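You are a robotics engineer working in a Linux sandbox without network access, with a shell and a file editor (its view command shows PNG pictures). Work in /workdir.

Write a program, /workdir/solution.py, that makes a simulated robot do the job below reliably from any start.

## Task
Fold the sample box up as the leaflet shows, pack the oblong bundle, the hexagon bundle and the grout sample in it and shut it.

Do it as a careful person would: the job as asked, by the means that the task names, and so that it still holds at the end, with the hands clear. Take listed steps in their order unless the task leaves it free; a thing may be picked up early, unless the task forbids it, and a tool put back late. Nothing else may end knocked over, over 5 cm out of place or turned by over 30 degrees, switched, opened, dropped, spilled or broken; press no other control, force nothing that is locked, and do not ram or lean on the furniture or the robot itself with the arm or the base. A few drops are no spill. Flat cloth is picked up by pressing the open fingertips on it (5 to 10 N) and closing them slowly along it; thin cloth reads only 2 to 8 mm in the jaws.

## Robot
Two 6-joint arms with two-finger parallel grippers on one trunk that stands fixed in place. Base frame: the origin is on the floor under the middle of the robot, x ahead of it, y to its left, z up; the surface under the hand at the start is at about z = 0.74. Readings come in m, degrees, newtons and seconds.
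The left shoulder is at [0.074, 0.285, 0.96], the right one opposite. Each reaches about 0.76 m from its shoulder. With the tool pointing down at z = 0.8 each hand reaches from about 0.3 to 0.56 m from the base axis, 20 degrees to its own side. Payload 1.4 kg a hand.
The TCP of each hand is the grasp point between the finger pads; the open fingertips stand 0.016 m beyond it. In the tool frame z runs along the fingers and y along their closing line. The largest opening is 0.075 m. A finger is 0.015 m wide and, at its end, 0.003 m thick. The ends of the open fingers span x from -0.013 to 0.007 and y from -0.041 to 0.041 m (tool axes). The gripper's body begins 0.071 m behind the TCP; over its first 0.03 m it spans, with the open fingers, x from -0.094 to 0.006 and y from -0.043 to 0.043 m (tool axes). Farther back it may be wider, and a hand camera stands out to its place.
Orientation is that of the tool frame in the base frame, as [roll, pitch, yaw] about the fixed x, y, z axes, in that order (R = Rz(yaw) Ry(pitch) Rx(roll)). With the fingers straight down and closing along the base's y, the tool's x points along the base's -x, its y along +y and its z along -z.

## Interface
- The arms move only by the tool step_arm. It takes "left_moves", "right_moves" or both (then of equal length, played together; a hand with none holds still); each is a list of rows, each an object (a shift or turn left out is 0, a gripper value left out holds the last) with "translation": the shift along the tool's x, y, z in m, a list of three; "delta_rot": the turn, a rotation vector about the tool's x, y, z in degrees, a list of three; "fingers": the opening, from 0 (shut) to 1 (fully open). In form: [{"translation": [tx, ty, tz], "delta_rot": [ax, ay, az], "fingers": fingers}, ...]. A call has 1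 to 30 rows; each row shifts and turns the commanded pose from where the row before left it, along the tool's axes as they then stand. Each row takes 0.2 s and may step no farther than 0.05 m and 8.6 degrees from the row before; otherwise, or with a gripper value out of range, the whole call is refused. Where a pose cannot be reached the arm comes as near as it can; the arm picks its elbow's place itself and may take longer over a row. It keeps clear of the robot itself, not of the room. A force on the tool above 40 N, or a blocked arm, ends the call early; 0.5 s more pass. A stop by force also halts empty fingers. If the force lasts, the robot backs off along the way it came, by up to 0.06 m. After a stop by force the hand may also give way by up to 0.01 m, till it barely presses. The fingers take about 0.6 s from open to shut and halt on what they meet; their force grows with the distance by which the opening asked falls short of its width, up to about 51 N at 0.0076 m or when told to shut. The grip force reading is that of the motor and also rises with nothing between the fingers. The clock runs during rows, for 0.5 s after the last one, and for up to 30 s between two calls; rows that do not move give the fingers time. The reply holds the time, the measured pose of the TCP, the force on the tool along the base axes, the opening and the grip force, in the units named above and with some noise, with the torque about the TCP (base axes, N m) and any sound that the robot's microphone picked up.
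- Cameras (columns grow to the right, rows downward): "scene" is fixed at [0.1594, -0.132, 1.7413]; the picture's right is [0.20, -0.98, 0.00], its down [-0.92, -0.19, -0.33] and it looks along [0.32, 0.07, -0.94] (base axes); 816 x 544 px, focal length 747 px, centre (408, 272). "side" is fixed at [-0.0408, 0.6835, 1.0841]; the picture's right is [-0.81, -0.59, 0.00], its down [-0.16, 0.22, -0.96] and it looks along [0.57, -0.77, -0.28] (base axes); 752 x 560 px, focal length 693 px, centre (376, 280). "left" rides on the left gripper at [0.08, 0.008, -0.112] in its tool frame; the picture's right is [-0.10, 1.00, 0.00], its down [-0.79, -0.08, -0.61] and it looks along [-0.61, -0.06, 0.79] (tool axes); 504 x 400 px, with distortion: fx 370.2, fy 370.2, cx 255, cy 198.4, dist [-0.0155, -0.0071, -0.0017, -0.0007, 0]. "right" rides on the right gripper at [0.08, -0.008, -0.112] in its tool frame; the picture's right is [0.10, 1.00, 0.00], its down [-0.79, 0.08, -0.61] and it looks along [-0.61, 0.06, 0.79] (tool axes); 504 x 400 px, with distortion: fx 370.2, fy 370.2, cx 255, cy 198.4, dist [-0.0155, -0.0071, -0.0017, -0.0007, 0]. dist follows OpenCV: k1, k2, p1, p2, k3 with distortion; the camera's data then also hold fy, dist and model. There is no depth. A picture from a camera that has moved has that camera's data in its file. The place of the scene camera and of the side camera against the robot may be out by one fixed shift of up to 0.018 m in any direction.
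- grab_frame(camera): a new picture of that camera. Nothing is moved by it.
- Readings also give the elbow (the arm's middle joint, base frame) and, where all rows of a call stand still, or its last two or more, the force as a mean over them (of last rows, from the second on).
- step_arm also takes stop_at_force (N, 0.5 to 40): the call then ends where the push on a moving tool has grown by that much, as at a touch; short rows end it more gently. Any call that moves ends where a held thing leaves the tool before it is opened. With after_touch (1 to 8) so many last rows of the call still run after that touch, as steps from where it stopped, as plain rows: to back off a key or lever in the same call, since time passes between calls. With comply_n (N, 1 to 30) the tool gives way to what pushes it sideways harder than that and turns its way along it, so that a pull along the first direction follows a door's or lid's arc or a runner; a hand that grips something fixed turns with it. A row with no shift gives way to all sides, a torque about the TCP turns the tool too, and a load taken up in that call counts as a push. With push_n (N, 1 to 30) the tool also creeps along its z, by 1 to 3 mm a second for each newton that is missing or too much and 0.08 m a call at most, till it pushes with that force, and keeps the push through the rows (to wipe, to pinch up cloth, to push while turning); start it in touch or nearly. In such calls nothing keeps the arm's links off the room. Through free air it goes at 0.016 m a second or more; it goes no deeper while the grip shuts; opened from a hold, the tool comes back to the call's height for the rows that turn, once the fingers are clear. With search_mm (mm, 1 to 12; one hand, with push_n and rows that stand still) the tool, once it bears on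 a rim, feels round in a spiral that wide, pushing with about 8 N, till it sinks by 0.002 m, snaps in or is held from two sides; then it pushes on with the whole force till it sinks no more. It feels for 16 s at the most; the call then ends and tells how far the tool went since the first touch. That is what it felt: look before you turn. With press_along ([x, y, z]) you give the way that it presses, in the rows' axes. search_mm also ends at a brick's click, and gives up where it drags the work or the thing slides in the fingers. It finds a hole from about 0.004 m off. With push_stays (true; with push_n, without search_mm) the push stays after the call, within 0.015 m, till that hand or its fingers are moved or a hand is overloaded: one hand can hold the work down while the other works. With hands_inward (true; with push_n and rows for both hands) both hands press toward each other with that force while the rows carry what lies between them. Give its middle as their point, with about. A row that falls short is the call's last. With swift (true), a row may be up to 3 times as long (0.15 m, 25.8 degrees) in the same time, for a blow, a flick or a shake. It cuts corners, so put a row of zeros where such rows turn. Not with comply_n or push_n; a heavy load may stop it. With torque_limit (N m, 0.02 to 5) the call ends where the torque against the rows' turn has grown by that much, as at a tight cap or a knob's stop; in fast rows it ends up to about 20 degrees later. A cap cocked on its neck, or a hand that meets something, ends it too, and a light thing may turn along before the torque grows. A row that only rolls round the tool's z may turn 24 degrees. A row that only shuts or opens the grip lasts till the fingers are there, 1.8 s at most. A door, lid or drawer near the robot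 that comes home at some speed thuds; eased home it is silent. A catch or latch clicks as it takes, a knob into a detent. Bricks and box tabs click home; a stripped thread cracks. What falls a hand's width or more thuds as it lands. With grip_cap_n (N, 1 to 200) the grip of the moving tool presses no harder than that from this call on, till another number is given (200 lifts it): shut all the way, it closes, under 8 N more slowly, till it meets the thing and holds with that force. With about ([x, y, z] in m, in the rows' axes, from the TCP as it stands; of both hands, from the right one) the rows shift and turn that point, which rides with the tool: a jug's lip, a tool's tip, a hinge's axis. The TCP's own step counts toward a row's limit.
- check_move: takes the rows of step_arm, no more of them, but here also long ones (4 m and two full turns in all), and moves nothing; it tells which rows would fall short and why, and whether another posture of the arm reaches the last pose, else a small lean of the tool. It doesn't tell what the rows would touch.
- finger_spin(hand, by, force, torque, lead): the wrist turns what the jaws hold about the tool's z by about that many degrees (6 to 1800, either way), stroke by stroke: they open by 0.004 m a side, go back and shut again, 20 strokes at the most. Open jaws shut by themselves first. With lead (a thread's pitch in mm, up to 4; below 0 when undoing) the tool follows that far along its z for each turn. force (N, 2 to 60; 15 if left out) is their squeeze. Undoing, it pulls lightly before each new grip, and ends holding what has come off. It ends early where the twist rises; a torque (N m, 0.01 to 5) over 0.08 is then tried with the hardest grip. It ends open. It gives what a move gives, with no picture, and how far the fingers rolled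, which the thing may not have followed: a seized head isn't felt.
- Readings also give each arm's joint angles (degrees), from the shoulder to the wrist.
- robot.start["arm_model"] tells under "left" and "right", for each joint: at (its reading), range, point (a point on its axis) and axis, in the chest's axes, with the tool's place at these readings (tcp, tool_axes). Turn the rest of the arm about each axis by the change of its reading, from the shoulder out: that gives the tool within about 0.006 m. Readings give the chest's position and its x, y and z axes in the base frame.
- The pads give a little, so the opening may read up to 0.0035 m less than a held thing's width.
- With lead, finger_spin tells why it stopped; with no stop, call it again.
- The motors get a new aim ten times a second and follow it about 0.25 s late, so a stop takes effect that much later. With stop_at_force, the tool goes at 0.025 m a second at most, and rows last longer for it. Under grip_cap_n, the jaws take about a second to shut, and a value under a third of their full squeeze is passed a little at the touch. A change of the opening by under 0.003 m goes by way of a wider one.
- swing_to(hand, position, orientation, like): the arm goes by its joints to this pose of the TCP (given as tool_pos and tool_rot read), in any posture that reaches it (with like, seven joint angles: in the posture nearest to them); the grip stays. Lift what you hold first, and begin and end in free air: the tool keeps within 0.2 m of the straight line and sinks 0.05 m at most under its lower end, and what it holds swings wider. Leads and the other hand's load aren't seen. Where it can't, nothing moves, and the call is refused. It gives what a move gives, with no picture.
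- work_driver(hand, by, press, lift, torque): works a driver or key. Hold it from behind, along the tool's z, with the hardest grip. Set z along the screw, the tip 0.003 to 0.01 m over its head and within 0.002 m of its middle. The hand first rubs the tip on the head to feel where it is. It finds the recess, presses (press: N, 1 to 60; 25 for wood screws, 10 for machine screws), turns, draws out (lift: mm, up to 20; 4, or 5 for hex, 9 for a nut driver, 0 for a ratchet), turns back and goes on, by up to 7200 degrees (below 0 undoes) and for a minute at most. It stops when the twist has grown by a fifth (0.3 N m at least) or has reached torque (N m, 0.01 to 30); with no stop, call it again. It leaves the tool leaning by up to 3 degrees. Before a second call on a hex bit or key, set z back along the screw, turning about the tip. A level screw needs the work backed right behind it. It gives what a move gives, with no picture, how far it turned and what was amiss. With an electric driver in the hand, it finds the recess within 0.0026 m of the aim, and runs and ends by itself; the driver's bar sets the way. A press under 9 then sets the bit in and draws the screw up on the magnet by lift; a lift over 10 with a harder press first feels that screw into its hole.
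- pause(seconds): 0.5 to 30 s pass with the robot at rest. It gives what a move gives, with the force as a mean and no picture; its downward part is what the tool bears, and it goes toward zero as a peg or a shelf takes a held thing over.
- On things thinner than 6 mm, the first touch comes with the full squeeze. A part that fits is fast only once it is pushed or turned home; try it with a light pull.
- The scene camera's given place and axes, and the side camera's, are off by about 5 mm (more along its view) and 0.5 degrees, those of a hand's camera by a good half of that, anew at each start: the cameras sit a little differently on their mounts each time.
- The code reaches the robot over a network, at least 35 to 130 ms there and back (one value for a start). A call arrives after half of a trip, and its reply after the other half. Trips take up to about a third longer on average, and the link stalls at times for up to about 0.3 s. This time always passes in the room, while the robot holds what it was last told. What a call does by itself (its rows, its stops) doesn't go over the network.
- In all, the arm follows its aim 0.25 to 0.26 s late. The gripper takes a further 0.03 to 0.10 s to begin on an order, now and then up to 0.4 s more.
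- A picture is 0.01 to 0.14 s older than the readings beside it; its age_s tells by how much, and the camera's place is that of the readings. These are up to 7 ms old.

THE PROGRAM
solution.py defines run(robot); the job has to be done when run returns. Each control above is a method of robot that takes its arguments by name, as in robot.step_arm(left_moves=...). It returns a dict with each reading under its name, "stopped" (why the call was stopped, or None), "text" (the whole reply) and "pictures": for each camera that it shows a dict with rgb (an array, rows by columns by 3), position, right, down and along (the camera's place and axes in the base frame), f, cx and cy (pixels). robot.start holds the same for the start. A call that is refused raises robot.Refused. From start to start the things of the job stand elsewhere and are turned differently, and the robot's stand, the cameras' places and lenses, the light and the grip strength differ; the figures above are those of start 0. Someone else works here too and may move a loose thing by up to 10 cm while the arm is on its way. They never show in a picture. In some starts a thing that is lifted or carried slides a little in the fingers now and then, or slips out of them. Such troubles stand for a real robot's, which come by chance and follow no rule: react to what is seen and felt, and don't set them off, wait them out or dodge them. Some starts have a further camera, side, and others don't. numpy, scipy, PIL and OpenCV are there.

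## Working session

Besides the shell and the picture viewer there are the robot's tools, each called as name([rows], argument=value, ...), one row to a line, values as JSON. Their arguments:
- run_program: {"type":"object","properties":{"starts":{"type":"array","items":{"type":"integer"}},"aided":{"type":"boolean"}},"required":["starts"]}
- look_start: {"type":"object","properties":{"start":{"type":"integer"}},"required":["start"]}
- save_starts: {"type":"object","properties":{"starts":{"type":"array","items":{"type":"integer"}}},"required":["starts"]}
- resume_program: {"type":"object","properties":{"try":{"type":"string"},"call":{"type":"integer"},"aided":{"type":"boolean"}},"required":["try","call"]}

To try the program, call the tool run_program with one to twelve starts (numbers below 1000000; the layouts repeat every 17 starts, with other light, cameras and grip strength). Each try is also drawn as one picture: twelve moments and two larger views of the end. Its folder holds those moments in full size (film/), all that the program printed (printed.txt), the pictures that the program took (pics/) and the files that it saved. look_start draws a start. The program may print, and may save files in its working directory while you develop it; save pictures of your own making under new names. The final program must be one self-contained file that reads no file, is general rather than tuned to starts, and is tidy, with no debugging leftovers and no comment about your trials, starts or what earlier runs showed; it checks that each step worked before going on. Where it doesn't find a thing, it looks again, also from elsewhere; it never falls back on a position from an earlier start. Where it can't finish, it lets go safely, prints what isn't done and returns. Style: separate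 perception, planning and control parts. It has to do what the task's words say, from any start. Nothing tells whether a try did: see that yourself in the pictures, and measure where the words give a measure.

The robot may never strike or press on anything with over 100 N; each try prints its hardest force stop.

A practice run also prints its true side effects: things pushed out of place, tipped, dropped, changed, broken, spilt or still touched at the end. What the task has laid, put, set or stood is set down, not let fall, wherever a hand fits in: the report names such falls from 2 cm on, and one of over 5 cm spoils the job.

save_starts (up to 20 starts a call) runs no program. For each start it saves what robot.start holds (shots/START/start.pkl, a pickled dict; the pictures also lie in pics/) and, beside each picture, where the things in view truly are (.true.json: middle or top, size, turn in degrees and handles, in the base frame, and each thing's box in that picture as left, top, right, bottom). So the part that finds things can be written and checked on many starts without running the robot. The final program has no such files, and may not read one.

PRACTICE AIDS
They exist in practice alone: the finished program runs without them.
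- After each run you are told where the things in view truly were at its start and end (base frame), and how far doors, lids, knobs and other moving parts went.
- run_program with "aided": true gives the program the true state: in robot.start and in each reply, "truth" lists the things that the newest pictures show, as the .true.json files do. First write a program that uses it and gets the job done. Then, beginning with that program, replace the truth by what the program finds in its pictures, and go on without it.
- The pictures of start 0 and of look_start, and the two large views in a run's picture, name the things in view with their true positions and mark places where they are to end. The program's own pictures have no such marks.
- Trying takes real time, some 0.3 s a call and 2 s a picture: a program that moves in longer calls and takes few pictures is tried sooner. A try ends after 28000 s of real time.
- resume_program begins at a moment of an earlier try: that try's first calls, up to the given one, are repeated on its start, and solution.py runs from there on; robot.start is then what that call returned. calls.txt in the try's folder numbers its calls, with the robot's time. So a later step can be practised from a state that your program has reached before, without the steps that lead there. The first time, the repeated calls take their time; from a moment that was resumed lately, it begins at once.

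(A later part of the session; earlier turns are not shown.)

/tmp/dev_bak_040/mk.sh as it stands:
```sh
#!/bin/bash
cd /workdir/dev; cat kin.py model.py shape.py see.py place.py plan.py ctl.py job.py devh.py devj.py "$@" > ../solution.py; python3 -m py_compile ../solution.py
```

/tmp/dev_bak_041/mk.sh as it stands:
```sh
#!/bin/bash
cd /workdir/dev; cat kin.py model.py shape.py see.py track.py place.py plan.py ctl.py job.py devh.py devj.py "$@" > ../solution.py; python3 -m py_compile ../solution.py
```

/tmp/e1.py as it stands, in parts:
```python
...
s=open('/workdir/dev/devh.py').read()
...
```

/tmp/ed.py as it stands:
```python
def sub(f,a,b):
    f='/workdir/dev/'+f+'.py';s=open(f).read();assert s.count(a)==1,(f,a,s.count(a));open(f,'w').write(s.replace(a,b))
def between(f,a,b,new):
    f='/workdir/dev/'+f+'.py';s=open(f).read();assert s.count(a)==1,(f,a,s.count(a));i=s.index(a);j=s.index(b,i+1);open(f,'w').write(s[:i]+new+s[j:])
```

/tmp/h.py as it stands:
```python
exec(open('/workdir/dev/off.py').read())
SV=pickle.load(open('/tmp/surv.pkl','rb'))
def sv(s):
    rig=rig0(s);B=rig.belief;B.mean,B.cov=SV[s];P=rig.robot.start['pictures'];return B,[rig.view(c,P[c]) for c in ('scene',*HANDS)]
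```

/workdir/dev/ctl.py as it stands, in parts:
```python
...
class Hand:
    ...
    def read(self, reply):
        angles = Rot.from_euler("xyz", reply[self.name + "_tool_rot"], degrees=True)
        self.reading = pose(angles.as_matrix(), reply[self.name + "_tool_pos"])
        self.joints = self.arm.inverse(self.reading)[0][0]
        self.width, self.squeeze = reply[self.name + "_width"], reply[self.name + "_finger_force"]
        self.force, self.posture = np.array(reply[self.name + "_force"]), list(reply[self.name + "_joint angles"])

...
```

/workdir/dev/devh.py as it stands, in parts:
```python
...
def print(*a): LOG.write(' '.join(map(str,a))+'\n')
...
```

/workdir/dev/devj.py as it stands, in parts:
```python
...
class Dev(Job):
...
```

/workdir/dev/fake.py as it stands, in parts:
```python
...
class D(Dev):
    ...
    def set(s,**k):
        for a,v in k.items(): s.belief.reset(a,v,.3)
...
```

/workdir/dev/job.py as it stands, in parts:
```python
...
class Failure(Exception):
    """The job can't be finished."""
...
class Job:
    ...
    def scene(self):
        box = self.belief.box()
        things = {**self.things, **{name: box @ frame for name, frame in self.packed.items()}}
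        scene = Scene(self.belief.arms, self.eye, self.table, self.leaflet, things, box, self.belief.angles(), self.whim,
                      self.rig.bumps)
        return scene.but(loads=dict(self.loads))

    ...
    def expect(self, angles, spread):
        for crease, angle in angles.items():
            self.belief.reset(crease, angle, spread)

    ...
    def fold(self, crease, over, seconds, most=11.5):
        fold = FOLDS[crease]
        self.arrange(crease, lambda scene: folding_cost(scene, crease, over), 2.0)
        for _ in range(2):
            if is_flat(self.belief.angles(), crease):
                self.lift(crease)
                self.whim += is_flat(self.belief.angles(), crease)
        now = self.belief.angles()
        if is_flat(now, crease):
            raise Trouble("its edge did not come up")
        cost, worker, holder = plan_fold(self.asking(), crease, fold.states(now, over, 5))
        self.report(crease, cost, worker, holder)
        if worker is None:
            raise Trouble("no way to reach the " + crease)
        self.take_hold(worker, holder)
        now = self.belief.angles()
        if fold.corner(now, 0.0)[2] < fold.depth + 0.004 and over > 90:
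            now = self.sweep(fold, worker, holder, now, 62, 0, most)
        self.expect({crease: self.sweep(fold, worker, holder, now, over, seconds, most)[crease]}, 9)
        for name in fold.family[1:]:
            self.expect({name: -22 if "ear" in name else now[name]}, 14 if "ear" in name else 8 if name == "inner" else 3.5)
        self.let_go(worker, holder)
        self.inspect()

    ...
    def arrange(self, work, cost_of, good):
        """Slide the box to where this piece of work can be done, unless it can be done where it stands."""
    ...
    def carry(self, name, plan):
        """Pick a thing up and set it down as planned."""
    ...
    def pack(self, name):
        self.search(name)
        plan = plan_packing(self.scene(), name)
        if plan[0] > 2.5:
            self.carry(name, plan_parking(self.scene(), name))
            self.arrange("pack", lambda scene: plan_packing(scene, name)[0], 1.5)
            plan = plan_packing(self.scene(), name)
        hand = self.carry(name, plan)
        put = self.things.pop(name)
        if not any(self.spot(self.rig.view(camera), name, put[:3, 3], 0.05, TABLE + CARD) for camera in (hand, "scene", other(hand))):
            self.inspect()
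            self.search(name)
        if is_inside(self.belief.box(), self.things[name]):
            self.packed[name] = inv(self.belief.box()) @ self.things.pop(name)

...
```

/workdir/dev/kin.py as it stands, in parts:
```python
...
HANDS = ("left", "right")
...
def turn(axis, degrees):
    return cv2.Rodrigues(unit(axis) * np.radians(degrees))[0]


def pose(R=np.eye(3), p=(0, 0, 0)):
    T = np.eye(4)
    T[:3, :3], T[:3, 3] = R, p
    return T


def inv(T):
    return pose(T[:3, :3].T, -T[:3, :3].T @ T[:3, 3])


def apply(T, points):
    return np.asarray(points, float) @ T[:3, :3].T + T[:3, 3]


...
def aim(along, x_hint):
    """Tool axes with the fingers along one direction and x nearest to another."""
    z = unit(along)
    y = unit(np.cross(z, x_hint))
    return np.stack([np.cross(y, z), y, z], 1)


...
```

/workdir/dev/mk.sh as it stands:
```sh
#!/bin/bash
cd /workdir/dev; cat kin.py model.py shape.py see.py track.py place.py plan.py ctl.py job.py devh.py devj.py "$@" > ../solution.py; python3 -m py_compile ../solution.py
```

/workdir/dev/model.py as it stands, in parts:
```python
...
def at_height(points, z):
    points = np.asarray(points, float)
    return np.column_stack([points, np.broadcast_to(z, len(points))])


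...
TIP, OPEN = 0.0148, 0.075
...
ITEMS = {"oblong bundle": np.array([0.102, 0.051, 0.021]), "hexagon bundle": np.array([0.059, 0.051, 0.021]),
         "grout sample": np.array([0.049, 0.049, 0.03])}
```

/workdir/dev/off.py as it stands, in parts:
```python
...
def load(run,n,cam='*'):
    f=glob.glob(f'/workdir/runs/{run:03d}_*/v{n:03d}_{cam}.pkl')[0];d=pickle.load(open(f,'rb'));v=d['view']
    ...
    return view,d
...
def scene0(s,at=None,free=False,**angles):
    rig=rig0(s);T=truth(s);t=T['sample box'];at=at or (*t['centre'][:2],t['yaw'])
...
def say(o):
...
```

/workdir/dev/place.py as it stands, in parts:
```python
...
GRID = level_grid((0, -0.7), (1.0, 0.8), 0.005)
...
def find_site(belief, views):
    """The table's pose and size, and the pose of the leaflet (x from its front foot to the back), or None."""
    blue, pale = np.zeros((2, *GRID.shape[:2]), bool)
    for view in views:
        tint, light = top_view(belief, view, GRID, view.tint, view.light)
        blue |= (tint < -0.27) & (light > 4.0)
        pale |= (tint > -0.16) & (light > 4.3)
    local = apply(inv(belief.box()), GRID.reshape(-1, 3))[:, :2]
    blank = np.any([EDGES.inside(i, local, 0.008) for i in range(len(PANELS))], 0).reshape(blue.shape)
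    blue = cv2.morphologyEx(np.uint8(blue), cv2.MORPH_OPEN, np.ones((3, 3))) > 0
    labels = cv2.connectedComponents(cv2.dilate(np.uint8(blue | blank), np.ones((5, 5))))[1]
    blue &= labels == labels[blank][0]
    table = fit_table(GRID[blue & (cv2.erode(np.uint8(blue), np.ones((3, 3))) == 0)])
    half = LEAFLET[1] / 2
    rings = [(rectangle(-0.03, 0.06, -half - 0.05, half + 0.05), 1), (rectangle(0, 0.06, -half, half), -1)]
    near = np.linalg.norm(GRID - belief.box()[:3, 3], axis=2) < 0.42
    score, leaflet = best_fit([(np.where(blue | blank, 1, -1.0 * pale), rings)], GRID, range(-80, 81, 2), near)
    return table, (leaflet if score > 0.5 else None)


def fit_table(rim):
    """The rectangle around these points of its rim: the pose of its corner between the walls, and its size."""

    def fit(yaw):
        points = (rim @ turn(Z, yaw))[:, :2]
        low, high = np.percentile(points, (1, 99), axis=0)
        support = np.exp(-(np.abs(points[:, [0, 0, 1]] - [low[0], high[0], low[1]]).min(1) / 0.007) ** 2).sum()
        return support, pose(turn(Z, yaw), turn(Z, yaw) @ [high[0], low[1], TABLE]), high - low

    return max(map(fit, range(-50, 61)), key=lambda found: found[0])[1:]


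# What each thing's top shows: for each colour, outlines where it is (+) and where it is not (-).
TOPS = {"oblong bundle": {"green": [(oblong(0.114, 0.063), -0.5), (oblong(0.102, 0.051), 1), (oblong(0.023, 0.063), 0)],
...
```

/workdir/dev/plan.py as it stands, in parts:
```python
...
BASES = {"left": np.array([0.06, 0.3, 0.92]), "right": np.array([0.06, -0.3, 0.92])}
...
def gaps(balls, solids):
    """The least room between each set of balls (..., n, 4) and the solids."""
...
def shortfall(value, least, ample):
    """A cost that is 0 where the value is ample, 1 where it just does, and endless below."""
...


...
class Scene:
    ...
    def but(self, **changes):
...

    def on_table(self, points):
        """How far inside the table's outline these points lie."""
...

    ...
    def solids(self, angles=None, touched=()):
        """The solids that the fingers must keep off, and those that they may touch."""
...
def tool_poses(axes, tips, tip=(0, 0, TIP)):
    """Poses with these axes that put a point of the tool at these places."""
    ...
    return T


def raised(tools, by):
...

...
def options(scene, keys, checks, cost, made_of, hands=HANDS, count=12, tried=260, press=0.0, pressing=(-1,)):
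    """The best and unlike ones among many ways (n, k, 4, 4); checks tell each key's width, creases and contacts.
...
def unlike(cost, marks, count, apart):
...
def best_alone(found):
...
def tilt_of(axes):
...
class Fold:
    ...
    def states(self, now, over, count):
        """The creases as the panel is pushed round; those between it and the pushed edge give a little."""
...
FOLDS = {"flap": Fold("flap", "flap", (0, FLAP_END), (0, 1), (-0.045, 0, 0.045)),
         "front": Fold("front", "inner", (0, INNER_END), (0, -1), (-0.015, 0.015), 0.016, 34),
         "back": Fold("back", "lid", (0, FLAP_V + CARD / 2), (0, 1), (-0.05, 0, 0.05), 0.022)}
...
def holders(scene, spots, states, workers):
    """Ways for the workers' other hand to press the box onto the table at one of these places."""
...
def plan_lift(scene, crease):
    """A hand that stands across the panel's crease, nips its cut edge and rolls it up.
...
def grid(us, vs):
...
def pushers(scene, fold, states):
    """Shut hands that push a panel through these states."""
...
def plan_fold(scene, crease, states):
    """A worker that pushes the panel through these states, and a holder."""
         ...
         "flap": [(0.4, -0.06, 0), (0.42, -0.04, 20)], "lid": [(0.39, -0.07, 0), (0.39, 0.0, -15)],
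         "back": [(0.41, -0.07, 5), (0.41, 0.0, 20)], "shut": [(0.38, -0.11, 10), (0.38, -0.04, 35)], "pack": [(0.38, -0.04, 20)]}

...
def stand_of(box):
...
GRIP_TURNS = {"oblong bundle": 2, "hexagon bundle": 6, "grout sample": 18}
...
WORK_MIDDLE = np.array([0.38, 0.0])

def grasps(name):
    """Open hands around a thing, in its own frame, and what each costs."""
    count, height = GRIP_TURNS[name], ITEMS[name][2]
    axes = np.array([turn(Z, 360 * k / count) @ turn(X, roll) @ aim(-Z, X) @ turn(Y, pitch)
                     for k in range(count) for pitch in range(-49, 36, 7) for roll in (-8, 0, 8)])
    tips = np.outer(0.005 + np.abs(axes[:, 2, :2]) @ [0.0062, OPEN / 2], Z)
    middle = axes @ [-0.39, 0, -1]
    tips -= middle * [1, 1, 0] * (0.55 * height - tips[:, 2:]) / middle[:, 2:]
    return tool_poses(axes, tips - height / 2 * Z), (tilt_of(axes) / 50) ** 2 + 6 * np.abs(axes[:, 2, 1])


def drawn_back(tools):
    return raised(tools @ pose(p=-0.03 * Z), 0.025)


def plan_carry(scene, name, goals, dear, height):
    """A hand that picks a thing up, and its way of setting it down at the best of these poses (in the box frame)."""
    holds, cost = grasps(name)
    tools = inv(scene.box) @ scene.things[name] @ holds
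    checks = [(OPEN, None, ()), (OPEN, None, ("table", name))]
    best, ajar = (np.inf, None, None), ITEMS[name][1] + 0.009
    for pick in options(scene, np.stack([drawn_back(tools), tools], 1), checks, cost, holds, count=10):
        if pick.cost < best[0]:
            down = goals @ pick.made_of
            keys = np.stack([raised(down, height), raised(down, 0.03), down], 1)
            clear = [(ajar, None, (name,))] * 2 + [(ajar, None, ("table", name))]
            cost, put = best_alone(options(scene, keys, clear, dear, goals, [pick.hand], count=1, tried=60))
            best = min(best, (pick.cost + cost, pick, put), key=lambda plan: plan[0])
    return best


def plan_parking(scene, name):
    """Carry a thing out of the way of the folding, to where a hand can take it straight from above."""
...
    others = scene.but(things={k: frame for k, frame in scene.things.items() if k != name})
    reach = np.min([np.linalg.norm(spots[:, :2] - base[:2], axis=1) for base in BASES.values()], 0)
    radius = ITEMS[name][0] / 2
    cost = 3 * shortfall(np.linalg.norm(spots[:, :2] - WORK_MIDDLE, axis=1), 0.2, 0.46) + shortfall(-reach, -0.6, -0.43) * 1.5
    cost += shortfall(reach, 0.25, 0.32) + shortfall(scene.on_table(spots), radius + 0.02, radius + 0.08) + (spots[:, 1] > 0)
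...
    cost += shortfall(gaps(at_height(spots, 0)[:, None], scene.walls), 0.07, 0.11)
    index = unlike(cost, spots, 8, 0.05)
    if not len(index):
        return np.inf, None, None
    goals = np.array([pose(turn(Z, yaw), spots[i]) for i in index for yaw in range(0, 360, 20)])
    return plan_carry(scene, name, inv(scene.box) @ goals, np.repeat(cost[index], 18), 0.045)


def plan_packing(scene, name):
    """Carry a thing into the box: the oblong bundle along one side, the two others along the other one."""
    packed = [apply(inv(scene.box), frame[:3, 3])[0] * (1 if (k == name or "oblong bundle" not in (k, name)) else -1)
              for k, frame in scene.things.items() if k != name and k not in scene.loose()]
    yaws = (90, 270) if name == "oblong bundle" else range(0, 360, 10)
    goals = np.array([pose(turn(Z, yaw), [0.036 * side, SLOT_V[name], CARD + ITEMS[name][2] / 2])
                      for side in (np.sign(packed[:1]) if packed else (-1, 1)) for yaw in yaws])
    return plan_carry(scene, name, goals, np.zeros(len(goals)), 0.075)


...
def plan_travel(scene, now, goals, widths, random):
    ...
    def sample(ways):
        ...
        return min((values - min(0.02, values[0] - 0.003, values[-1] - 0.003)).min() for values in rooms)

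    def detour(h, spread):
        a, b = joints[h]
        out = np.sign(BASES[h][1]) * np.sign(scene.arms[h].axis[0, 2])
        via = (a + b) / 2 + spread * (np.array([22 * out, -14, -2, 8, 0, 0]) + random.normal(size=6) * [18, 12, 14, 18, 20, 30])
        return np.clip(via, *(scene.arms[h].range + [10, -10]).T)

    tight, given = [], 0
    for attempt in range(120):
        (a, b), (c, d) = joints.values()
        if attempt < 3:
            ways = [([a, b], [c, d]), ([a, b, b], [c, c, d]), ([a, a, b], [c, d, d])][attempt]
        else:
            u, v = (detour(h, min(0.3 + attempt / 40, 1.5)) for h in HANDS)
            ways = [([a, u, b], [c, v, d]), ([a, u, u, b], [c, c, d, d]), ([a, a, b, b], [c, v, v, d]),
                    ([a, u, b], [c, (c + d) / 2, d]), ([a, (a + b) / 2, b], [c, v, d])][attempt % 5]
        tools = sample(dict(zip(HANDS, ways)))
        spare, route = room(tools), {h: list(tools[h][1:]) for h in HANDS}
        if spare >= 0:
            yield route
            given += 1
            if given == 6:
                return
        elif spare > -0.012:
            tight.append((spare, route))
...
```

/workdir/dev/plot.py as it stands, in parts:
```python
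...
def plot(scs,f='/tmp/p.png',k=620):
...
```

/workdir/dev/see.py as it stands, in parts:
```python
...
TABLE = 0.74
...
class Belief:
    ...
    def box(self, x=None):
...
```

View /tmp/m.png

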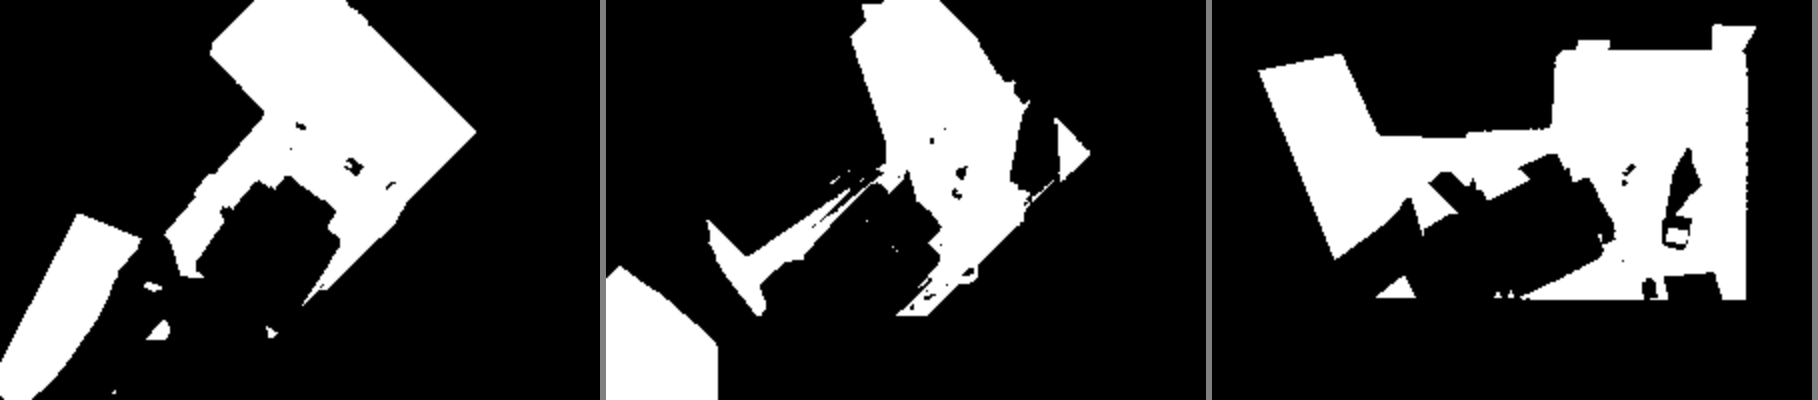

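```bash
cd /workdir/dev && cat /tmp/g.py; python3 - <<'E'
exec(open('/tmp/ed.py').read())
sub('place',"""    blue &= labels == labels[blank][0]
    table = fit_table(GRID[blue & (cv2.erode(np.uint8(blue), np.ones((3, 3))) == 0)])
""","""    patches = GRID[blue & (np.bincount(labels.ravel())[labels] > 800)]
    blue &= labels == labels[blank][0]
    table = fit_table(GRID[blue & (cv2.erode(np.uint8(blue), np.ones((3, 3))) == 0)], patches)
""")
between('place','def fit_table(rim):','# What each thing','''def fit_table(rim, patches):
    """The rectangle around this rim, lengthened over the patches in line with it: its corner's pose and its size."""

    def fit(yaw):
        points = (rim @ turn(Z, yaw))[:, :2]
        low, high = np.percentile(points, (1, 99), axis=0)
        support = np.exp(-(np.abs(points[:, [0, 0, 1]] - [low[0], high[0], low[1]]).min(1) / 0.007) ** 2).sum()
        return support, pose(turn(Z, yaw), turn(Z, yaw) @ [high[0], low[1], TABLE]), high - low

    _, corner, (width, length) = max(map(fit, range(-50, 61)), key=lambda found: found[0])
    across, along, _ = apply(inv(corner), patches).T
    return corner, np.array([width, max(length, np.percentile(along[np.abs(across + width / 2) < width / 2], 97))])


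''')
between('plan','def grasps(name):','def drawn_back','''def grasps(name):
    """Open hands around a thing, in its own frame, and what each costs; a long thing may be taken off its middle."""
    count, (length, width, height) = GRIP_TURNS[name], ITEMS[name]
    axes = np.array([turn(Z, 360 * k / count) @ turn(X, roll) @ aim(-Z, X) @ turn(Y, pitch)
                     for k in range(count) for pitch in range(-49, 36, 7) for roll in (-8, 0, 8)])
    tips = np.outer(0.005 + np.abs(axes[:, 2, :2]) @ [0.0062, OPEN / 2], Z)
    middle = axes @ [-0.39, 0, -1]
    tips -= middle * [1, 1, 0] * (0.55 * height - tips[:, 2:]) / middle[:, 2:]
    cost = (tilt_of(axes) / 50) ** 2 + 6 * np.abs(axes[:, 2, 1])
    offsets = (0, -0.018, 0.018) if length > 1.5 * width else (0,)
    return (np.vstack([tool_poses(axes, tips + [x, 0, -height / 2]) for x in offsets]),
            np.concatenate([cost + 60 * abs(x) for x in offsets]))


''')
sub('plan',"radius + 0.02, radius + 0.08) + (spots[:, 1] > 0)","radius + 0.02, radius + 0.08)\n    cost += (spots[:, 1] > 0) + shortfall(-spots[:, 1], -0.6, -0.5)")
sub('job',"""        if plan[0] > 2.5:
            self.carry(name, plan_parking(self.scene(), name))
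            self.arrange("pack", lambda scene: plan_packing(scene, name)[0], 1.5)
""","""        if plan[0] > 2.5:
            self.arrange("pack", lambda scene: plan_parking(scene, name)[0], 9)
            self.carry(name, plan_parking(self.scene(), name))
            self.arrange("pack", lambda scene: plan_packing(scene, name)[0], 1.5)
""")
E
python3 /tmp/g.py | tail -18 | cut -c1-150
```

```text
exec(open('/tmp/h.py').read())
out=[]
for s in range(17):
    B,V=sv(s);t,l=find_site(B,V);out.append((t,l));print(s,(stand_of(t[0])*[1000,1000,1]).round(),(1000*t[1]).round(),(stand_of(l)*[1000,1000,1]).round(),end=' | ')
pickle.dump(out,open('/workdir/dev/sites.pkl','wb'))
0 [ 855. -540.    0.] [ 615. 1185.] [640. 155.   0.] | 1 [ 910. -545.    0.] [ 620. 1225.] [690.  95.   2.] | 2 [ 865. -500.    0.] [ 625. 1290.] [625
```

```bash
cd /workdir/dev && ./mk.sh && python3 -c "
import pickle;S=pickle.load(open('sites.pkl','rb'));print([(s[0][1]*100).round().tolist() for s in S])"; export OMP_NUM_THREADS=1; (python3 sim.py 5 & python3 fake.py 16 >/dev/null 2>/tmp/err.txt; wait); tail -3 /tmp/err.txt; grep -v "LOOK\|CHECK\|SPOT" /tmp/dry/log.txt | cut -c1-60 | tail -8
```

```text
[[62.0, 119.0], [62.0, 123.0], [62.0, 129.0], [61.0, 119.0], [61.0, 117.0], [62.0, 120.0], [63.0, 108.0], [62.0, 129.0], [62.0, 113.0], [62.0, 111.0], [63.0, 122.0], [61.0, 128.0], [61.0, 119.0], [62.0, 127.0], [62.0, 129.0], [62.0, 129.0], [63.0, 121.0]]
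5 96s park h 1.9 ('l', 42, 34, 48); park g 3.6 ('l', 49, 26, 54); park o 4.2 ('l', 49, 14, 58); near 0.7; far 1.7; nfe 1.2; ffe 1.1@37,2,10; nbe 1.3; fbe 1.1; front 3.0@39,2,20; roll 1.6@33,8,10; fw 1.9@43,-1,40; nw 1.9@47,-7,0; flap 1.8; lid 0.8; back 2.3; pack o 1.0; park h 1.0 ('l', 0, 36, 50); pack h inf; park g 1.2 ('l', 0, 26, 52); pack g inf; shut 1.2@39,-1,30; shut 0.9
PLAN 79 near inf - | -
the near side: no way to reach the near
SETDOWN
PLAN 82 near inf - | -
the near side: no way to reach the near
SETDOWN
DONE the near side 85 t=130 cpu=64
FAILURE the near side
```

```bash
cd /workdir/dev && grep -v "CHECK" /tmp/dry/log.txt | cut -c1-150 | head -40; cat fake.py | head -50
```

```text
PLAN 0 survey 0.74 [84.2786113496054, 97.1573816536818, 55.73948322342936] 0.00 - | -
PLAN 2 carry grout sample 1.04 - | -
PLAN 16 carry oblong bundle 1.92 - | -
PLAN 31 carry hexagon bundle 3.91 - | -
moving the samples aside: no free way
SETDOWN
PLAN 44 carry hexagon bundle 3.75 - | -
DONE moving the samples aside 57 t=91 cpu=26
PLAN 57 lift near 2.69 r c=2.69 at=[-74. -28.   3.] tilt=15 az=-116 x=76 | -
PLAN 67 near inf - | -
the near side: no way to reach the near
SETDOWN
PLAN 70 near inf - | -
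the near side: no way to reach the near
SETDOWN
PLAN 73 near inf - | -
the near side: no way to reach the near
SETDOWN
PLAN 76 near inf - | -
the near side: no way to reach the near
SETDOWN
PLAN 79 near inf - | -
the near side: no way to reach the near
SETDOWN
PLAN 82 near inf - | -
the near side: no way to reach the near
SETDOWN
DONE the near side 85 t=130 cpu=64
FAILURE the near side
# dry run of solution.py with an ideal robot (no contacts, no pictures): finds crashes
import sys,os;os.makedirs('/tmp/dry',exist_ok=True);os.chdir('/tmp/dry');sys.path.insert(0,'/workdir/dev')
from util import start,truth
exec(open('/workdir/solution.py').read())
S=int(sys.argv[1])
class Fake:
    class Refused(Exception):pass
    def __init__(s):
        s.start=start(S);s.r={k:v for k,v in s.start.items() if k!='pictures'};s.r.update(text='time_s: 0',stopped=None,pictures={})
        s.T={h:pose(Rot.from_euler('xyz',s.r[h+'_tool_rot'],degrees=True).as_matrix(),s.r[h+'_tool_pos']) for h in HANDS}
    def step_arm(s,**kw):
        for h in HANDS:
            for r in kw.get(h+'_moves',[]):
                assert np.linalg.norm(r['translation'])<=.05 and np.linalg.norm(r['delta_rot'])<=8.6
                s.T[h]=s.T[h]@pose(Rot.from_rotvec(r['delta_rot'],degrees=True).as_matrix(),r['translation']);s.r[h+'_width']=max(r['fingers']*OPEN,s.min)
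            H=J.rig.hands[h];T=H.arm.forward(H.aimed)
            s.r[h+'_tool_pos']=T[:3,3];s.r[h+'_tool_rot']=Rot.from_matrix(T[:3,:3]).as_euler('xyz',degrees=True)
        s.r['time_s']+=.5+.2*len(kw.get('left_moves') or kw.get('right_moves'));return s.r
    min=0.002
    def check_move(s,**kw): return dict(text='time_s: 0')
    def pause(s,seconds): s.r['time_s']+=seconds;return s.r
    def grab_frame(s,camera): return dict(text='time_s: 0',pictures=s.start['pictures'])
class D(Dev):
    def look(s,*c):
        for k in s.belief.unsure(2): s.set(**{k:s.belief.angle(k)})
        if s.lifting and len(c)==2 and s.spy.n>s.lifting[1]+8: s.set(**({s.lifting[0]:16} if s.lifting[0]!='front' else dict(top=6,inner=15)))
    lifting=None
    def check(s,t):pass
    def trace(s,*a):pass
    def spot(s,v,n,*a):
        if n not in s.things and len(a)==3: s.things[n]=pose(p=a[0])
        if n not in s.things: t=truth(S)[n];s.things[n]=pose(turn(Z,t['yaw']),t['centre'])
        return True
    def feel_thing(s,*a):pass
    def set_down(s,h): print("SETDOWN")
    def set(s,**k):
        for a,v in k.items(): s.belief.reset(a,v,.3)
    def lift(s,c): s.lifting=(c,s.spy.n);Dev.lift(s,c);s.lifting=None
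    def fold(s,c,o,*a): Dev.fold(s,c,o,*a);s.set(**{c:{'near':87,'far':87,'front':33,'back':48,'flap':60}.get(c,100)})
    def turn_ear(s,c): Dev.turn_ear(s,c);s.set(**{c:85})
    def roll_front(s): Dev.roll_front(s);s.set(front=90,top=81,inner=98)
    def lift_lid(s): Dev.lift_lid(s);s.set(back=16,lid=2)
    def shut(s): Dev.shut(s);s.set(back=90,lid=90)
J=D(Fake())
try: J.do_all()
except Failure as e: print('FAILURE',e)
```

```bash
cd /workdir/dev && sed 's/^try: J.do_all()/J.survey();J.clear_room();import pickle;sc=J.scene();exec(open("\/workdir\/dev\/plot.py").read());plot([sc]);print(sc.table,sc.things);pickle.dump((sc.table,sc.leaflet,sc.things,sc.box),open("\/tmp\/sc.pkl","wb"))\ntry: pass/' fake.py > fake2.py; python3 fake2.py 16 2>&1 | tail -3
```

```text
(no output)
```

View /tmp/p.png

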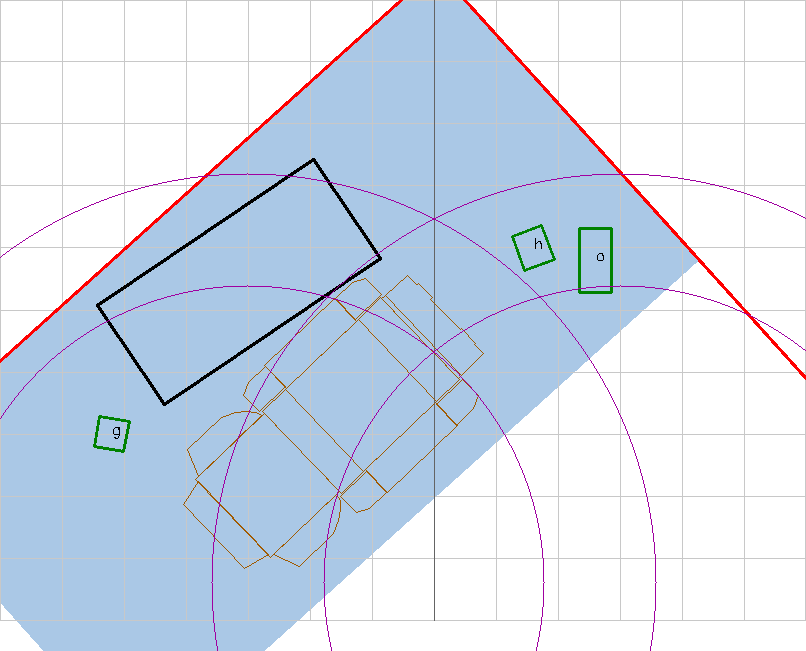

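```bash
cd /workdir/dev && python3 - <<'E'
exec(open('off.py').read())
sc=scene0(16);print(stand_of(sc.box)*[100,100,1]);t,l,th,b=pickle.load(open('/tmp/sc.pkl','rb'));print(stand_of(b)*[100,100,1])
for S in (sc.but(things=th),sc.but(table=t,leaflet=l,things=th,box=b)):
  for c in ('near','far'):
    f=FOLDS[c];st=f.states({**S.angles,c:16},162,5);W=pushers(S,f,st)
    H=holders(S,grid((-0.05, -0.025, 0, 0.025, 0.05),(-0.055, -0.025, 0, 0.03, 0.06)),[st[0],st[2],st[-1]],W)
    p=plan_fold(S,c,st)
    print(c,plan_lift(S,c)[0],len(W),[say(w) for w in W[:2]],len(H),[say(w) for w in H[:1]],p[0],say(p[1]),say(p[2]))
E
```

```text
[35.2 12.8 44. ]
[36.2 11.8 43.9]
near 0.05444444444444445 16 ['l c=0.22 at=-55.0 tilt=16 az=180 x=69', 'r c=0.32 at=-55.0 tilt=16 az=-135 x=92'] 112 ['l c=0.00 at=[ 50. -55.   3.] tilt=0 az=-180 x=30'] 0.8098020291030206 r c=0.73 at=-55.0 tilt=32 az=-135 x=99 l c=0.07 at=[ 25. -55.   3.] tilt=12 az=-0 x=149
far 0.1926713128071495 0 [] 0 [] inf - -
near 0.05444444444444445 19 ['l c=0.21 at=-55.0 tilt=16 az=180 x=69', 'l c=0.31 at=-55.0 tilt=8 az=-112 x=-0'] 111 ['l c=0.00 at=[ 50. -55.   3.] tilt=0 az=-180 x=30'] 1.0400510521610957 r c=0.90 at=-55.0 tilt=32 az=-158 x=77 l c=0.10 at=[ 25. -55.   3.] tilt=12 az=-0 x=90
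far 0.1993503119451236 0 [] 0 [] inf - -
```

```bash
cd /workdir/dev && sed -i 's#def set_down(s,h): print("SETDOWN")#def set_down(s,h): print("SETDOWN");s.loads.pop(h)#; s#os.makedirs(./tmp/dry.,exist_ok=True);os.chdir(./tmp/dry.)#D_="/tmp/dry"+sys.argv[1];os.makedirs(D_,exist_ok=True);os.chdir(D_)#' fake.py; export OMP_NUM_THREADS=1; (python3 fake.py 5 2>&1 | tail -3 & python3 fake.py 16 2>&1 | tail -3; wait); for s in 5 16; do grep -v "LOOK\|CHECK\|SPOT\|DONE" /tmp/dry$s/log.txt | sed 's/ [lr] c=.*//; s/ - | -//; s/PLAN [0-9]* //' | cut -c1-60 | tr '\n' ';'; echo; tail -1 /tmp/dry$s/log.txt; done
```

```text
survey 0.51 [56.820817770567615, 108.77459876528134, 86.0990;survey 0.51 [60.586741803654924, 116.08281675754904, 85.5139;carry hexagon bundle 1.92;carry grout sample 4.00;carry oblong bundle 5.29;moving the samples aside: no free way;SETDOWN;carry oblong bundle 4.97;moving the samples aside: no free way;SETDOWN;carry oblong bundle 4.54;moving the samples aside: no free way;SETDOWN;carry oblong bundle 4.78;moving the samples aside: no free way;SETDOWN;carry oblong bundle 4.44;moving the samples aside: no free way;SETDOWN;carry oblong bundle 4.93;moving the samples aside: no free way;SETDOWN;carry oblong bundle 3.42;moving the samples aside: no free way;SETDOWN;FAILURE moving the samples aside;
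FAILURE moving the samples aside
survey 0.74 [84.2786113496054, 97.1573816536818, 55.73948322;carry grout sample 1.04;carry oblong bundle 1.92;carry hexagon bundle 3.91;moving the samples aside: no free way;SETDOWN;carry hexagon bundle 3.75;lift near 0.05;near 1.04;slide [35.  5. 30.] 1 0.00;lift far 0.36;far 1.88;lift front 0.10;near front ear 150 lead 22 0.98;slide [35. -1. 10.] 1 0.00;far front ear 150 lead 0 1.14;slide [43.  5. 40.] 1 0.00;near back ear 150 lead 0 1.16;slide [35. -1. 10.] 1 0.00;far back ear 150 lead 0 1.31;front 0.32;roll 0.79;slide [41. -7. 30.] 1 0.00;lift far wing 0.26;far wing 1.50;slide [47. -7. 20.] 1 0.00;lift near wing 0.05;near wing 2.73;lift flap 0.05;flap 0.36;lid lift 1.88;back 0.70;carry oblong bundle 0.33;carry hexagon bundle 1.45;carry grout sample 1.04;slide [39. -4. 20.] 1 0.03;slide [37. -4. 10.] 1 0.03;carry grout sample inf;packing the grout sample: no way to carry it;carry grout sample 1.13;slide [39. -4. 20.] 1 0.14;slide [37. -4. 10.] 1 0.14;carry grout sample inf;packing the grout sample: no way to carry it;carry grout sample 1.17;slide [39. -4. 20.] 1 0.22;slide [41. -4. 10.] 1 0.33;carry grout sample inf;packing the grout sample: no way to carry it;carry grout sample 1.26;slide [37. -4. 10.] 1 0.33;slide [39. -4. 20.] 1 0.27;carry grout sample inf;packing the grout sample: no way to carry it;carry grout sample 1.19;slide [41. -4. 10.] 1 0.30;slide [ 39. -10.  20.] 1 0.30;carry grout sample inf;packing the grout sample: no way to carry it;carry grout sample 1.08;slide [41. -4. 30.] 1 0.39;slide [41. -4. 10.] 1 0.33;carry grout sample inf;packing the grout sample: no way to carry it;FAILURE packing the grout sample;
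FAILURE packing the grout sample
```

```bash
cd /workdir/dev && python3 - <<'E'
exec(open('/tmp/ed.py').read())
between('plan','    best, ajar = (np.inf, None, None), ITEMS[name][1] + 0.009','def plan_parking','''    best, ajar, kinds = (np.inf, None, None), ITEMS[name][1] + 0.009, set()
    for pick in options(scene, np.stack([drawn_back(tools), tools], 1), checks, cost, holds, count=70, tried=400):
        kind = (pick.hand, *inv(pick.made_of)[:3, 2:].round(3).flat)
        if pick.cost < best[0] and kind not in kinds and len(kinds) < 24:
            kinds.add(kind)
            down = goals @ pick.made_of
            keys = np.stack([raised(down, height), raised(down, 0.03), down], 1)
            clear = [(ajar, None, (name,))] * 2 + [(ajar, None, ("table", name))]
            cost, put = best_alone(options(scene, keys, clear, dear, goals, [pick.hand], count=1, tried=60))
            best = min(best, (pick.cost + cost, pick, put), key=lambda plan: plan[0])
    return best


''')
between('plan','    tight, given = [], 0','        tools = sample(','''    def round_about(a, via, b):
        return [a, np.r_[0.8 * a[0] + 0.2 * b[0], via[1:]], np.r_[0.2 * a[0] + 0.8 * b[0], via[1:]], b]

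    tight, given = [], 0
    for attempt in range(150):
        (a, b), (c, d) = joints.values()
        if attempt < 3:
            ways = [([a, b], [c, d]), ([a, b, b], [c, c, d]), ([a, a, b], [c, d, d])][attempt]
        else:
            u, v = (detour(h, min(0.3 + attempt / 40, 1.5)) for h in HANDS)
            ways = [([a, u, b], [c, v, d]), ([a, u, u, b], [c, c, d, d]), ([a, a, b, b], [c, v, v, d]),
                    ([a, u, b], [c, (c + d) / 2, d]), ([a, (a + b) / 2, b], [c, v, d]),
                    (round_about(a, u, b), [c, d, d, d]), ([a, b, b, b], round_about(c, v, d))][attempt % 7]
''')
sub('plan','"pack": [(0.38, -0.04, 20)]','"pack": [(0.38, -0.04, 20), (0.37, 0.05, 30)]')
E
./mk.sh; cat > fk.sh <<'E'
#!/bin/bash
cd /workdir/dev; export OMP_NUM_THREADS=1; for s in "$@"; do python3 fake.py $s 2>&1 | tail -3 & done; wait
for s in "$@"; do grep -v "LOOK\|CHECK\|SPOT\|DONE\|survey" /tmp/dry$s/log.txt | sed 's/ [lr] c=.*//; s/ - | -//; s/PLAN [0-9]* //; s/ bundle//; s/ sample//; s/ 150 lead [0-9]*//' | cut -c1-60 | tr '\n' ';'; echo; tail -1 /tmp/dry$s/log.txt; done
E
chmod +x fk.sh; ./fk.sh 5 16
```

```text
carry hexagon 1.92;carry grout 2.47;carry oblong 4.43;lift near 0.06;near 0.62;lift far 0.07;far 1.56;slide [35.  5. 20.] 1 0.00;lift front 0.11;near front ear 1.24;slide [37.  2. 10.] 1 0.00;far front ear 1.42;near back ear 2.85;far back ear 1.52;front 0.47;slide [33.  8. 10.] 1 0.04;roll 1.57;slide [43. -1. 40.] 1 0.04;lift far wing 0.13;far wing 1.60;slide [47. -7.  0.] 1 0.00;lift near wing 0.32;near wing 1.59;lift flap 0.05;flap 1.78;lid lift 0.77;back 0.66;carry oblong 1.35;slide [39. -1. 20.] 1 0.00;carry oblong 0.23;carry hexagon 0.44;carry grout inf;packing the grout: no way to carry it;carry grout inf;packing the grout: no way to carry it;carry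 grout inf;packing the grout: no way to carry it;carry grout inf;packing the grout: no way to carry it;carry grout inf;packing the grout: no way to carry it;carry grout inf;packing the grout: no way to carry it;FAILURE packing the grout;
FAILURE packing the grout sample
carry grout 1.04;carry oblong 1.92;carry hexagon 3.91;lift near 0.05;near 1.04;slide [35.  5. 30.] 1 0.00;lift far 0.36;far 1.88;lift front 0.10;near front ear 0.98;slide [35. -1. 10.] 1 0.00;far front ear 1.14;slide [43.  5. 40.] 1 0.00;near back ear 1.16;slide [35. -1. 10.] 1 0.00;far back ear 1.31;front 0.32;roll 0.79;slide [41. -7. 30.] 1 0.00;lift far wing 0.26;far wing 1.50;slide [47. -7. 20.] 1 0.00;lift near wing 0.05;near wing 2.73;lift flap 0.05;flap 0.36;lid lift 1.88;back 0.70;carry oblong 0.33;carry hexagon 1.48;slide [39. -4. 20.] 1 0.03;carry hexagon 0.48;carry grout 1.04;slide [37. -4. 10.] 1 0.03;slide [39. -4. 20.] 1 0.03;carry grout inf;packing the grout: no way to carry it;carry grout 1.13;slide [41. -4. 10.] 1 0.14;slide [37. -4. 10.] 1 0.14;carry grout inf;packing the grout: no way to carry it;carry grout 1.17;slide [39. -4. 20.] 1 0.22;slide [37. -4. 10.] 1 0.33;carry grout inf;packing the grout: no way to carry it;carry grout 1.26;slide [39. -4. 20.] 1 0.27;slide [37. -4. 10.] 1 0.33;carry grout inf;packing the grout: no way to carry it;carry grout 1.19;slide [39. -4. 20.] 1 0.30;slide [41. -4. 10.] 1 0.30;carry grout inf;packing the grout: no way to carry it;carry grout 1.08;slide [ 39. -10.  20.] 1 0.33;slide [41. -4. 30.] 1 0.39;carry grout inf;packing the grout: no way to carry it;FAILURE packing the grout;
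FAILURE packing the grout sample
```

```bash
cd /workdir/dev && python3 - <<'E'
s=open('fake.py').read()
s=s.replace("    def set(s,**k):","""    def carry(s,n,plan):
        if plan[1] is None:
            sc=s.scene();pickle.dump((sc.table,sc.leaflet,sc.things,sc.box,sc.angles),open('sc.pkl','wb'));raise Failure('carry')
        return Dev.carry(s,n,plan)
    def set(s,**k):""",1)
open('fake.py','w').write(s)
E
./fk.sh 5 16 | grep -v ';'; python3 - <<'E'
exec(open('off.py').read());exec(open('plot.py').read())
L=[]
for s in (5,16):
    t,l,th,b,a=pickle.load(open(f'/tmp/dry{s}/sc.pkl','rb'));L.append(scene0(s).but(table=t,leaflet=l,things=th,box=b,angles=a))
plot(L)
E
```

```text
FAILURE carry
FAILURE carry
```

View /tmp/p.png

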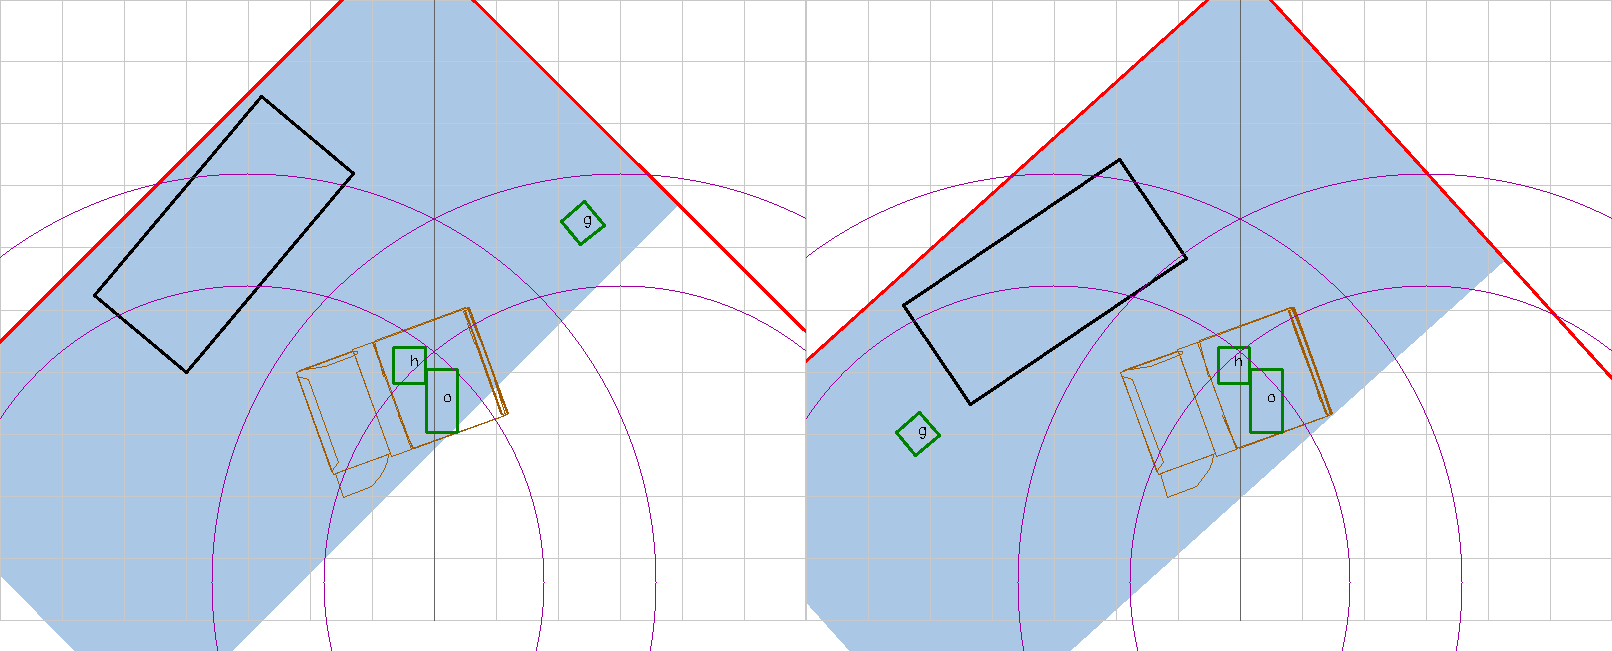

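```bash
cd /workdir/dev && python3 - <<'E'
exec(open('/tmp/ed.py').read())
import pickle
print({k:round(float(v)) for k,v in pickle.load(open('/tmp/dry5/sc.pkl','rb'))[4].items()})
between('plan','def plan_parking','def plan_packing','''def plan_parking(scene, name, aside=3.0):
    """Carry a thing to where a hand can take it straight from above; aside tells how much it matters to leave room for folding."""
    spots = GRID[::4, ::4].reshape(-1, 3) + ITEMS[name][2] / 2 * Z
    others, radius = scene.but(things={k: frame for k, frame in scene.things.items() if k != name}), ITEMS[name][0] / 2
    cost = aside * shortfall(np.linalg.norm(spots[:, :2] - WORK_MIDDLE, axis=1), 0.15, 0.46)
    cost += shortfall(scene.on_table(spots), radius + 0.02, radius + 0.08) + (spots[:, 1] > 0) + shortfall(-spots[:, 1], -0.6, -0.5)
    cost += shortfall(gaps(at_height(spots, radius)[:, None], others.solids()[0][:-1]), 0.016, 0.05)
    cost += shortfall(gaps(at_height(spots, 0)[:, None], scene.walls), 0.07, 0.11)
    goals, dear = [], []
    for base in BASES.values():
        reach = np.linalg.norm(spots[:, :2] - base[:2], axis=1)
        total = cost + 1.5 * shortfall(-reach, -0.6, -0.43) + shortfall(reach, 0.25, 0.32)
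        for i in unlike(total, spots, 6, 0.05):
            goals += [pose(turn(Z, yaw), spots[i]) for yaw in range(0, 360, 20)]
            dear += [total[i]] * 18
    return plan_carry(scene, name, inv(scene.box) @ goals, np.array(dear), 0.045) if goals else (np.inf, None, None)


''')
sub('plan',"""    cost = aside * shortfall(np.linalg.norm(spots[:, :2] - WORK_MIDDLE, axis=1), 0.15, 0.46)""","""    cost = aside * shortfall(np.linalg.norm(spots[:, :2] - WORK_MIDDLE, axis=1), 0.18, 0.46)""")
sub('job',"""            self.arrange("pack", lambda scene: plan_parking(scene, name)[0], 9)
            self.carry(name, plan_parking(self.scene(), name))
""","""            self.arrange("pack", lambda scene: plan_parking(scene, name, 0.3)[0], 9)
            self.carry(name, plan_parking(self.scene(), name, 0.3))
""")
s=open('fake.py').read()
s=s.replace("s.things[n]=pose(p=a[0])","s.things[n]=pose(s.belief.box()[:3,:3]@turn(Z,90),a[0])")
open('fake.py','w').write(s)
E
./mk.sh; ./fk.sh 5 16
```

```text
{'front': 90, 'top': 89, 'inner': 90, 'back': 48, 'lid': 2, 'flap': 60, 'near': 90, 'near front ear': 88, 'near back ear': 85, 'near wing': -22, 'far': 90, 'far front ear': 88, 'far back ear': 85, 'far wing': 100}
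carry hexagon 1.92;carry grout 2.21;carry oblong 4.43;lift near 0.06;near 0.62;lift far 0.07;far 1.56;slide [35.  5. 20.] 1 0.00;lift front 0.11;near front ear 1.24;slide [37.  2. 10.] 1 0.00;far front ear 1.42;near back ear 2.85;far back ear 1.52;front 0.47;slide [33.  8. 10.] 1 0.04;roll 1.57;slide [43. -1. 40.] 1 0.04;lift far wing 0.13;far wing 1.60;slide [47. -7.  0.] 1 0.00;lift near wing 0.32;near wing 1.59;lift flap 0.05;flap 1.78;lid lift 0.77;back 0.66;carry oblong 1.12;carry oblong 1.07;carry hexagon 1.00;slide [39. -1. 20.] 1 0.00;carry hexagon 0.29;carry grout 0.50;raise 0.18;tuck 1.12;
DONE shutting the lid 686 t=1072 cpu=179
carry grout 1.04;carry oblong 1.80;carry hexagon 3.91;lift near 0.05;near 1.04;slide [35.  5. 30.] 1 0.00;lift far 0.36;far 1.88;lift front 0.10;near front ear 0.98;slide [35. -1. 10.] 1 0.00;far front ear 1.14;slide [43.  5. 40.] 1 0.00;near back ear 1.16;slide [35. -1. 10.] 1 0.00;far back ear 1.31;front 0.32;roll 0.79;slide [41. -7. 30.] 1 0.00;lift far wing 0.26;far wing 1.50;slide [47. -7. 20.] 1 0.00;lift near wing 0.05;near wing 2.73;lift flap 0.05;flap 0.36;lid lift 1.88;back 0.70;carry oblong 0.33;carry hexagon 1.27;slide [39. -4. 20.] 1 0.03;carry hexagon 1.98;carry grout 0.60;raise 0.19;tuck 0.83;
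DONE shutting the lid 685 t=1111 cpu=153
```

```bash
cd /workdir/dev && grep -n '"ear"\|"wing"' kin.py model.py shape.py see.py track.py place.py plan.py job.py | cut -c1-170; python3 - <<'E'
exec(open('/tmp/ed.py').read())
sub('job','''            self.expect({name: -22 if "ear" in name else now[name]}, 14 if "ear" in name else 8 if name == "inner" else 3.5)''',
'''            angle, spread = (-22, 14) if name.endswith(" ear") else (now[name], 8 if name == "inner" else 3.5)
            self.expect({name: angle}, spread)''')
E
./mk.sh
```

```text
plan.py:371:    if "wing" in crease or crease == "flap":
job.py:407:            self.expect({name: -22 if "ear" in name else now[name]}, 14 if "ear" in name else 8 if name == "inner" else 3.5)
```

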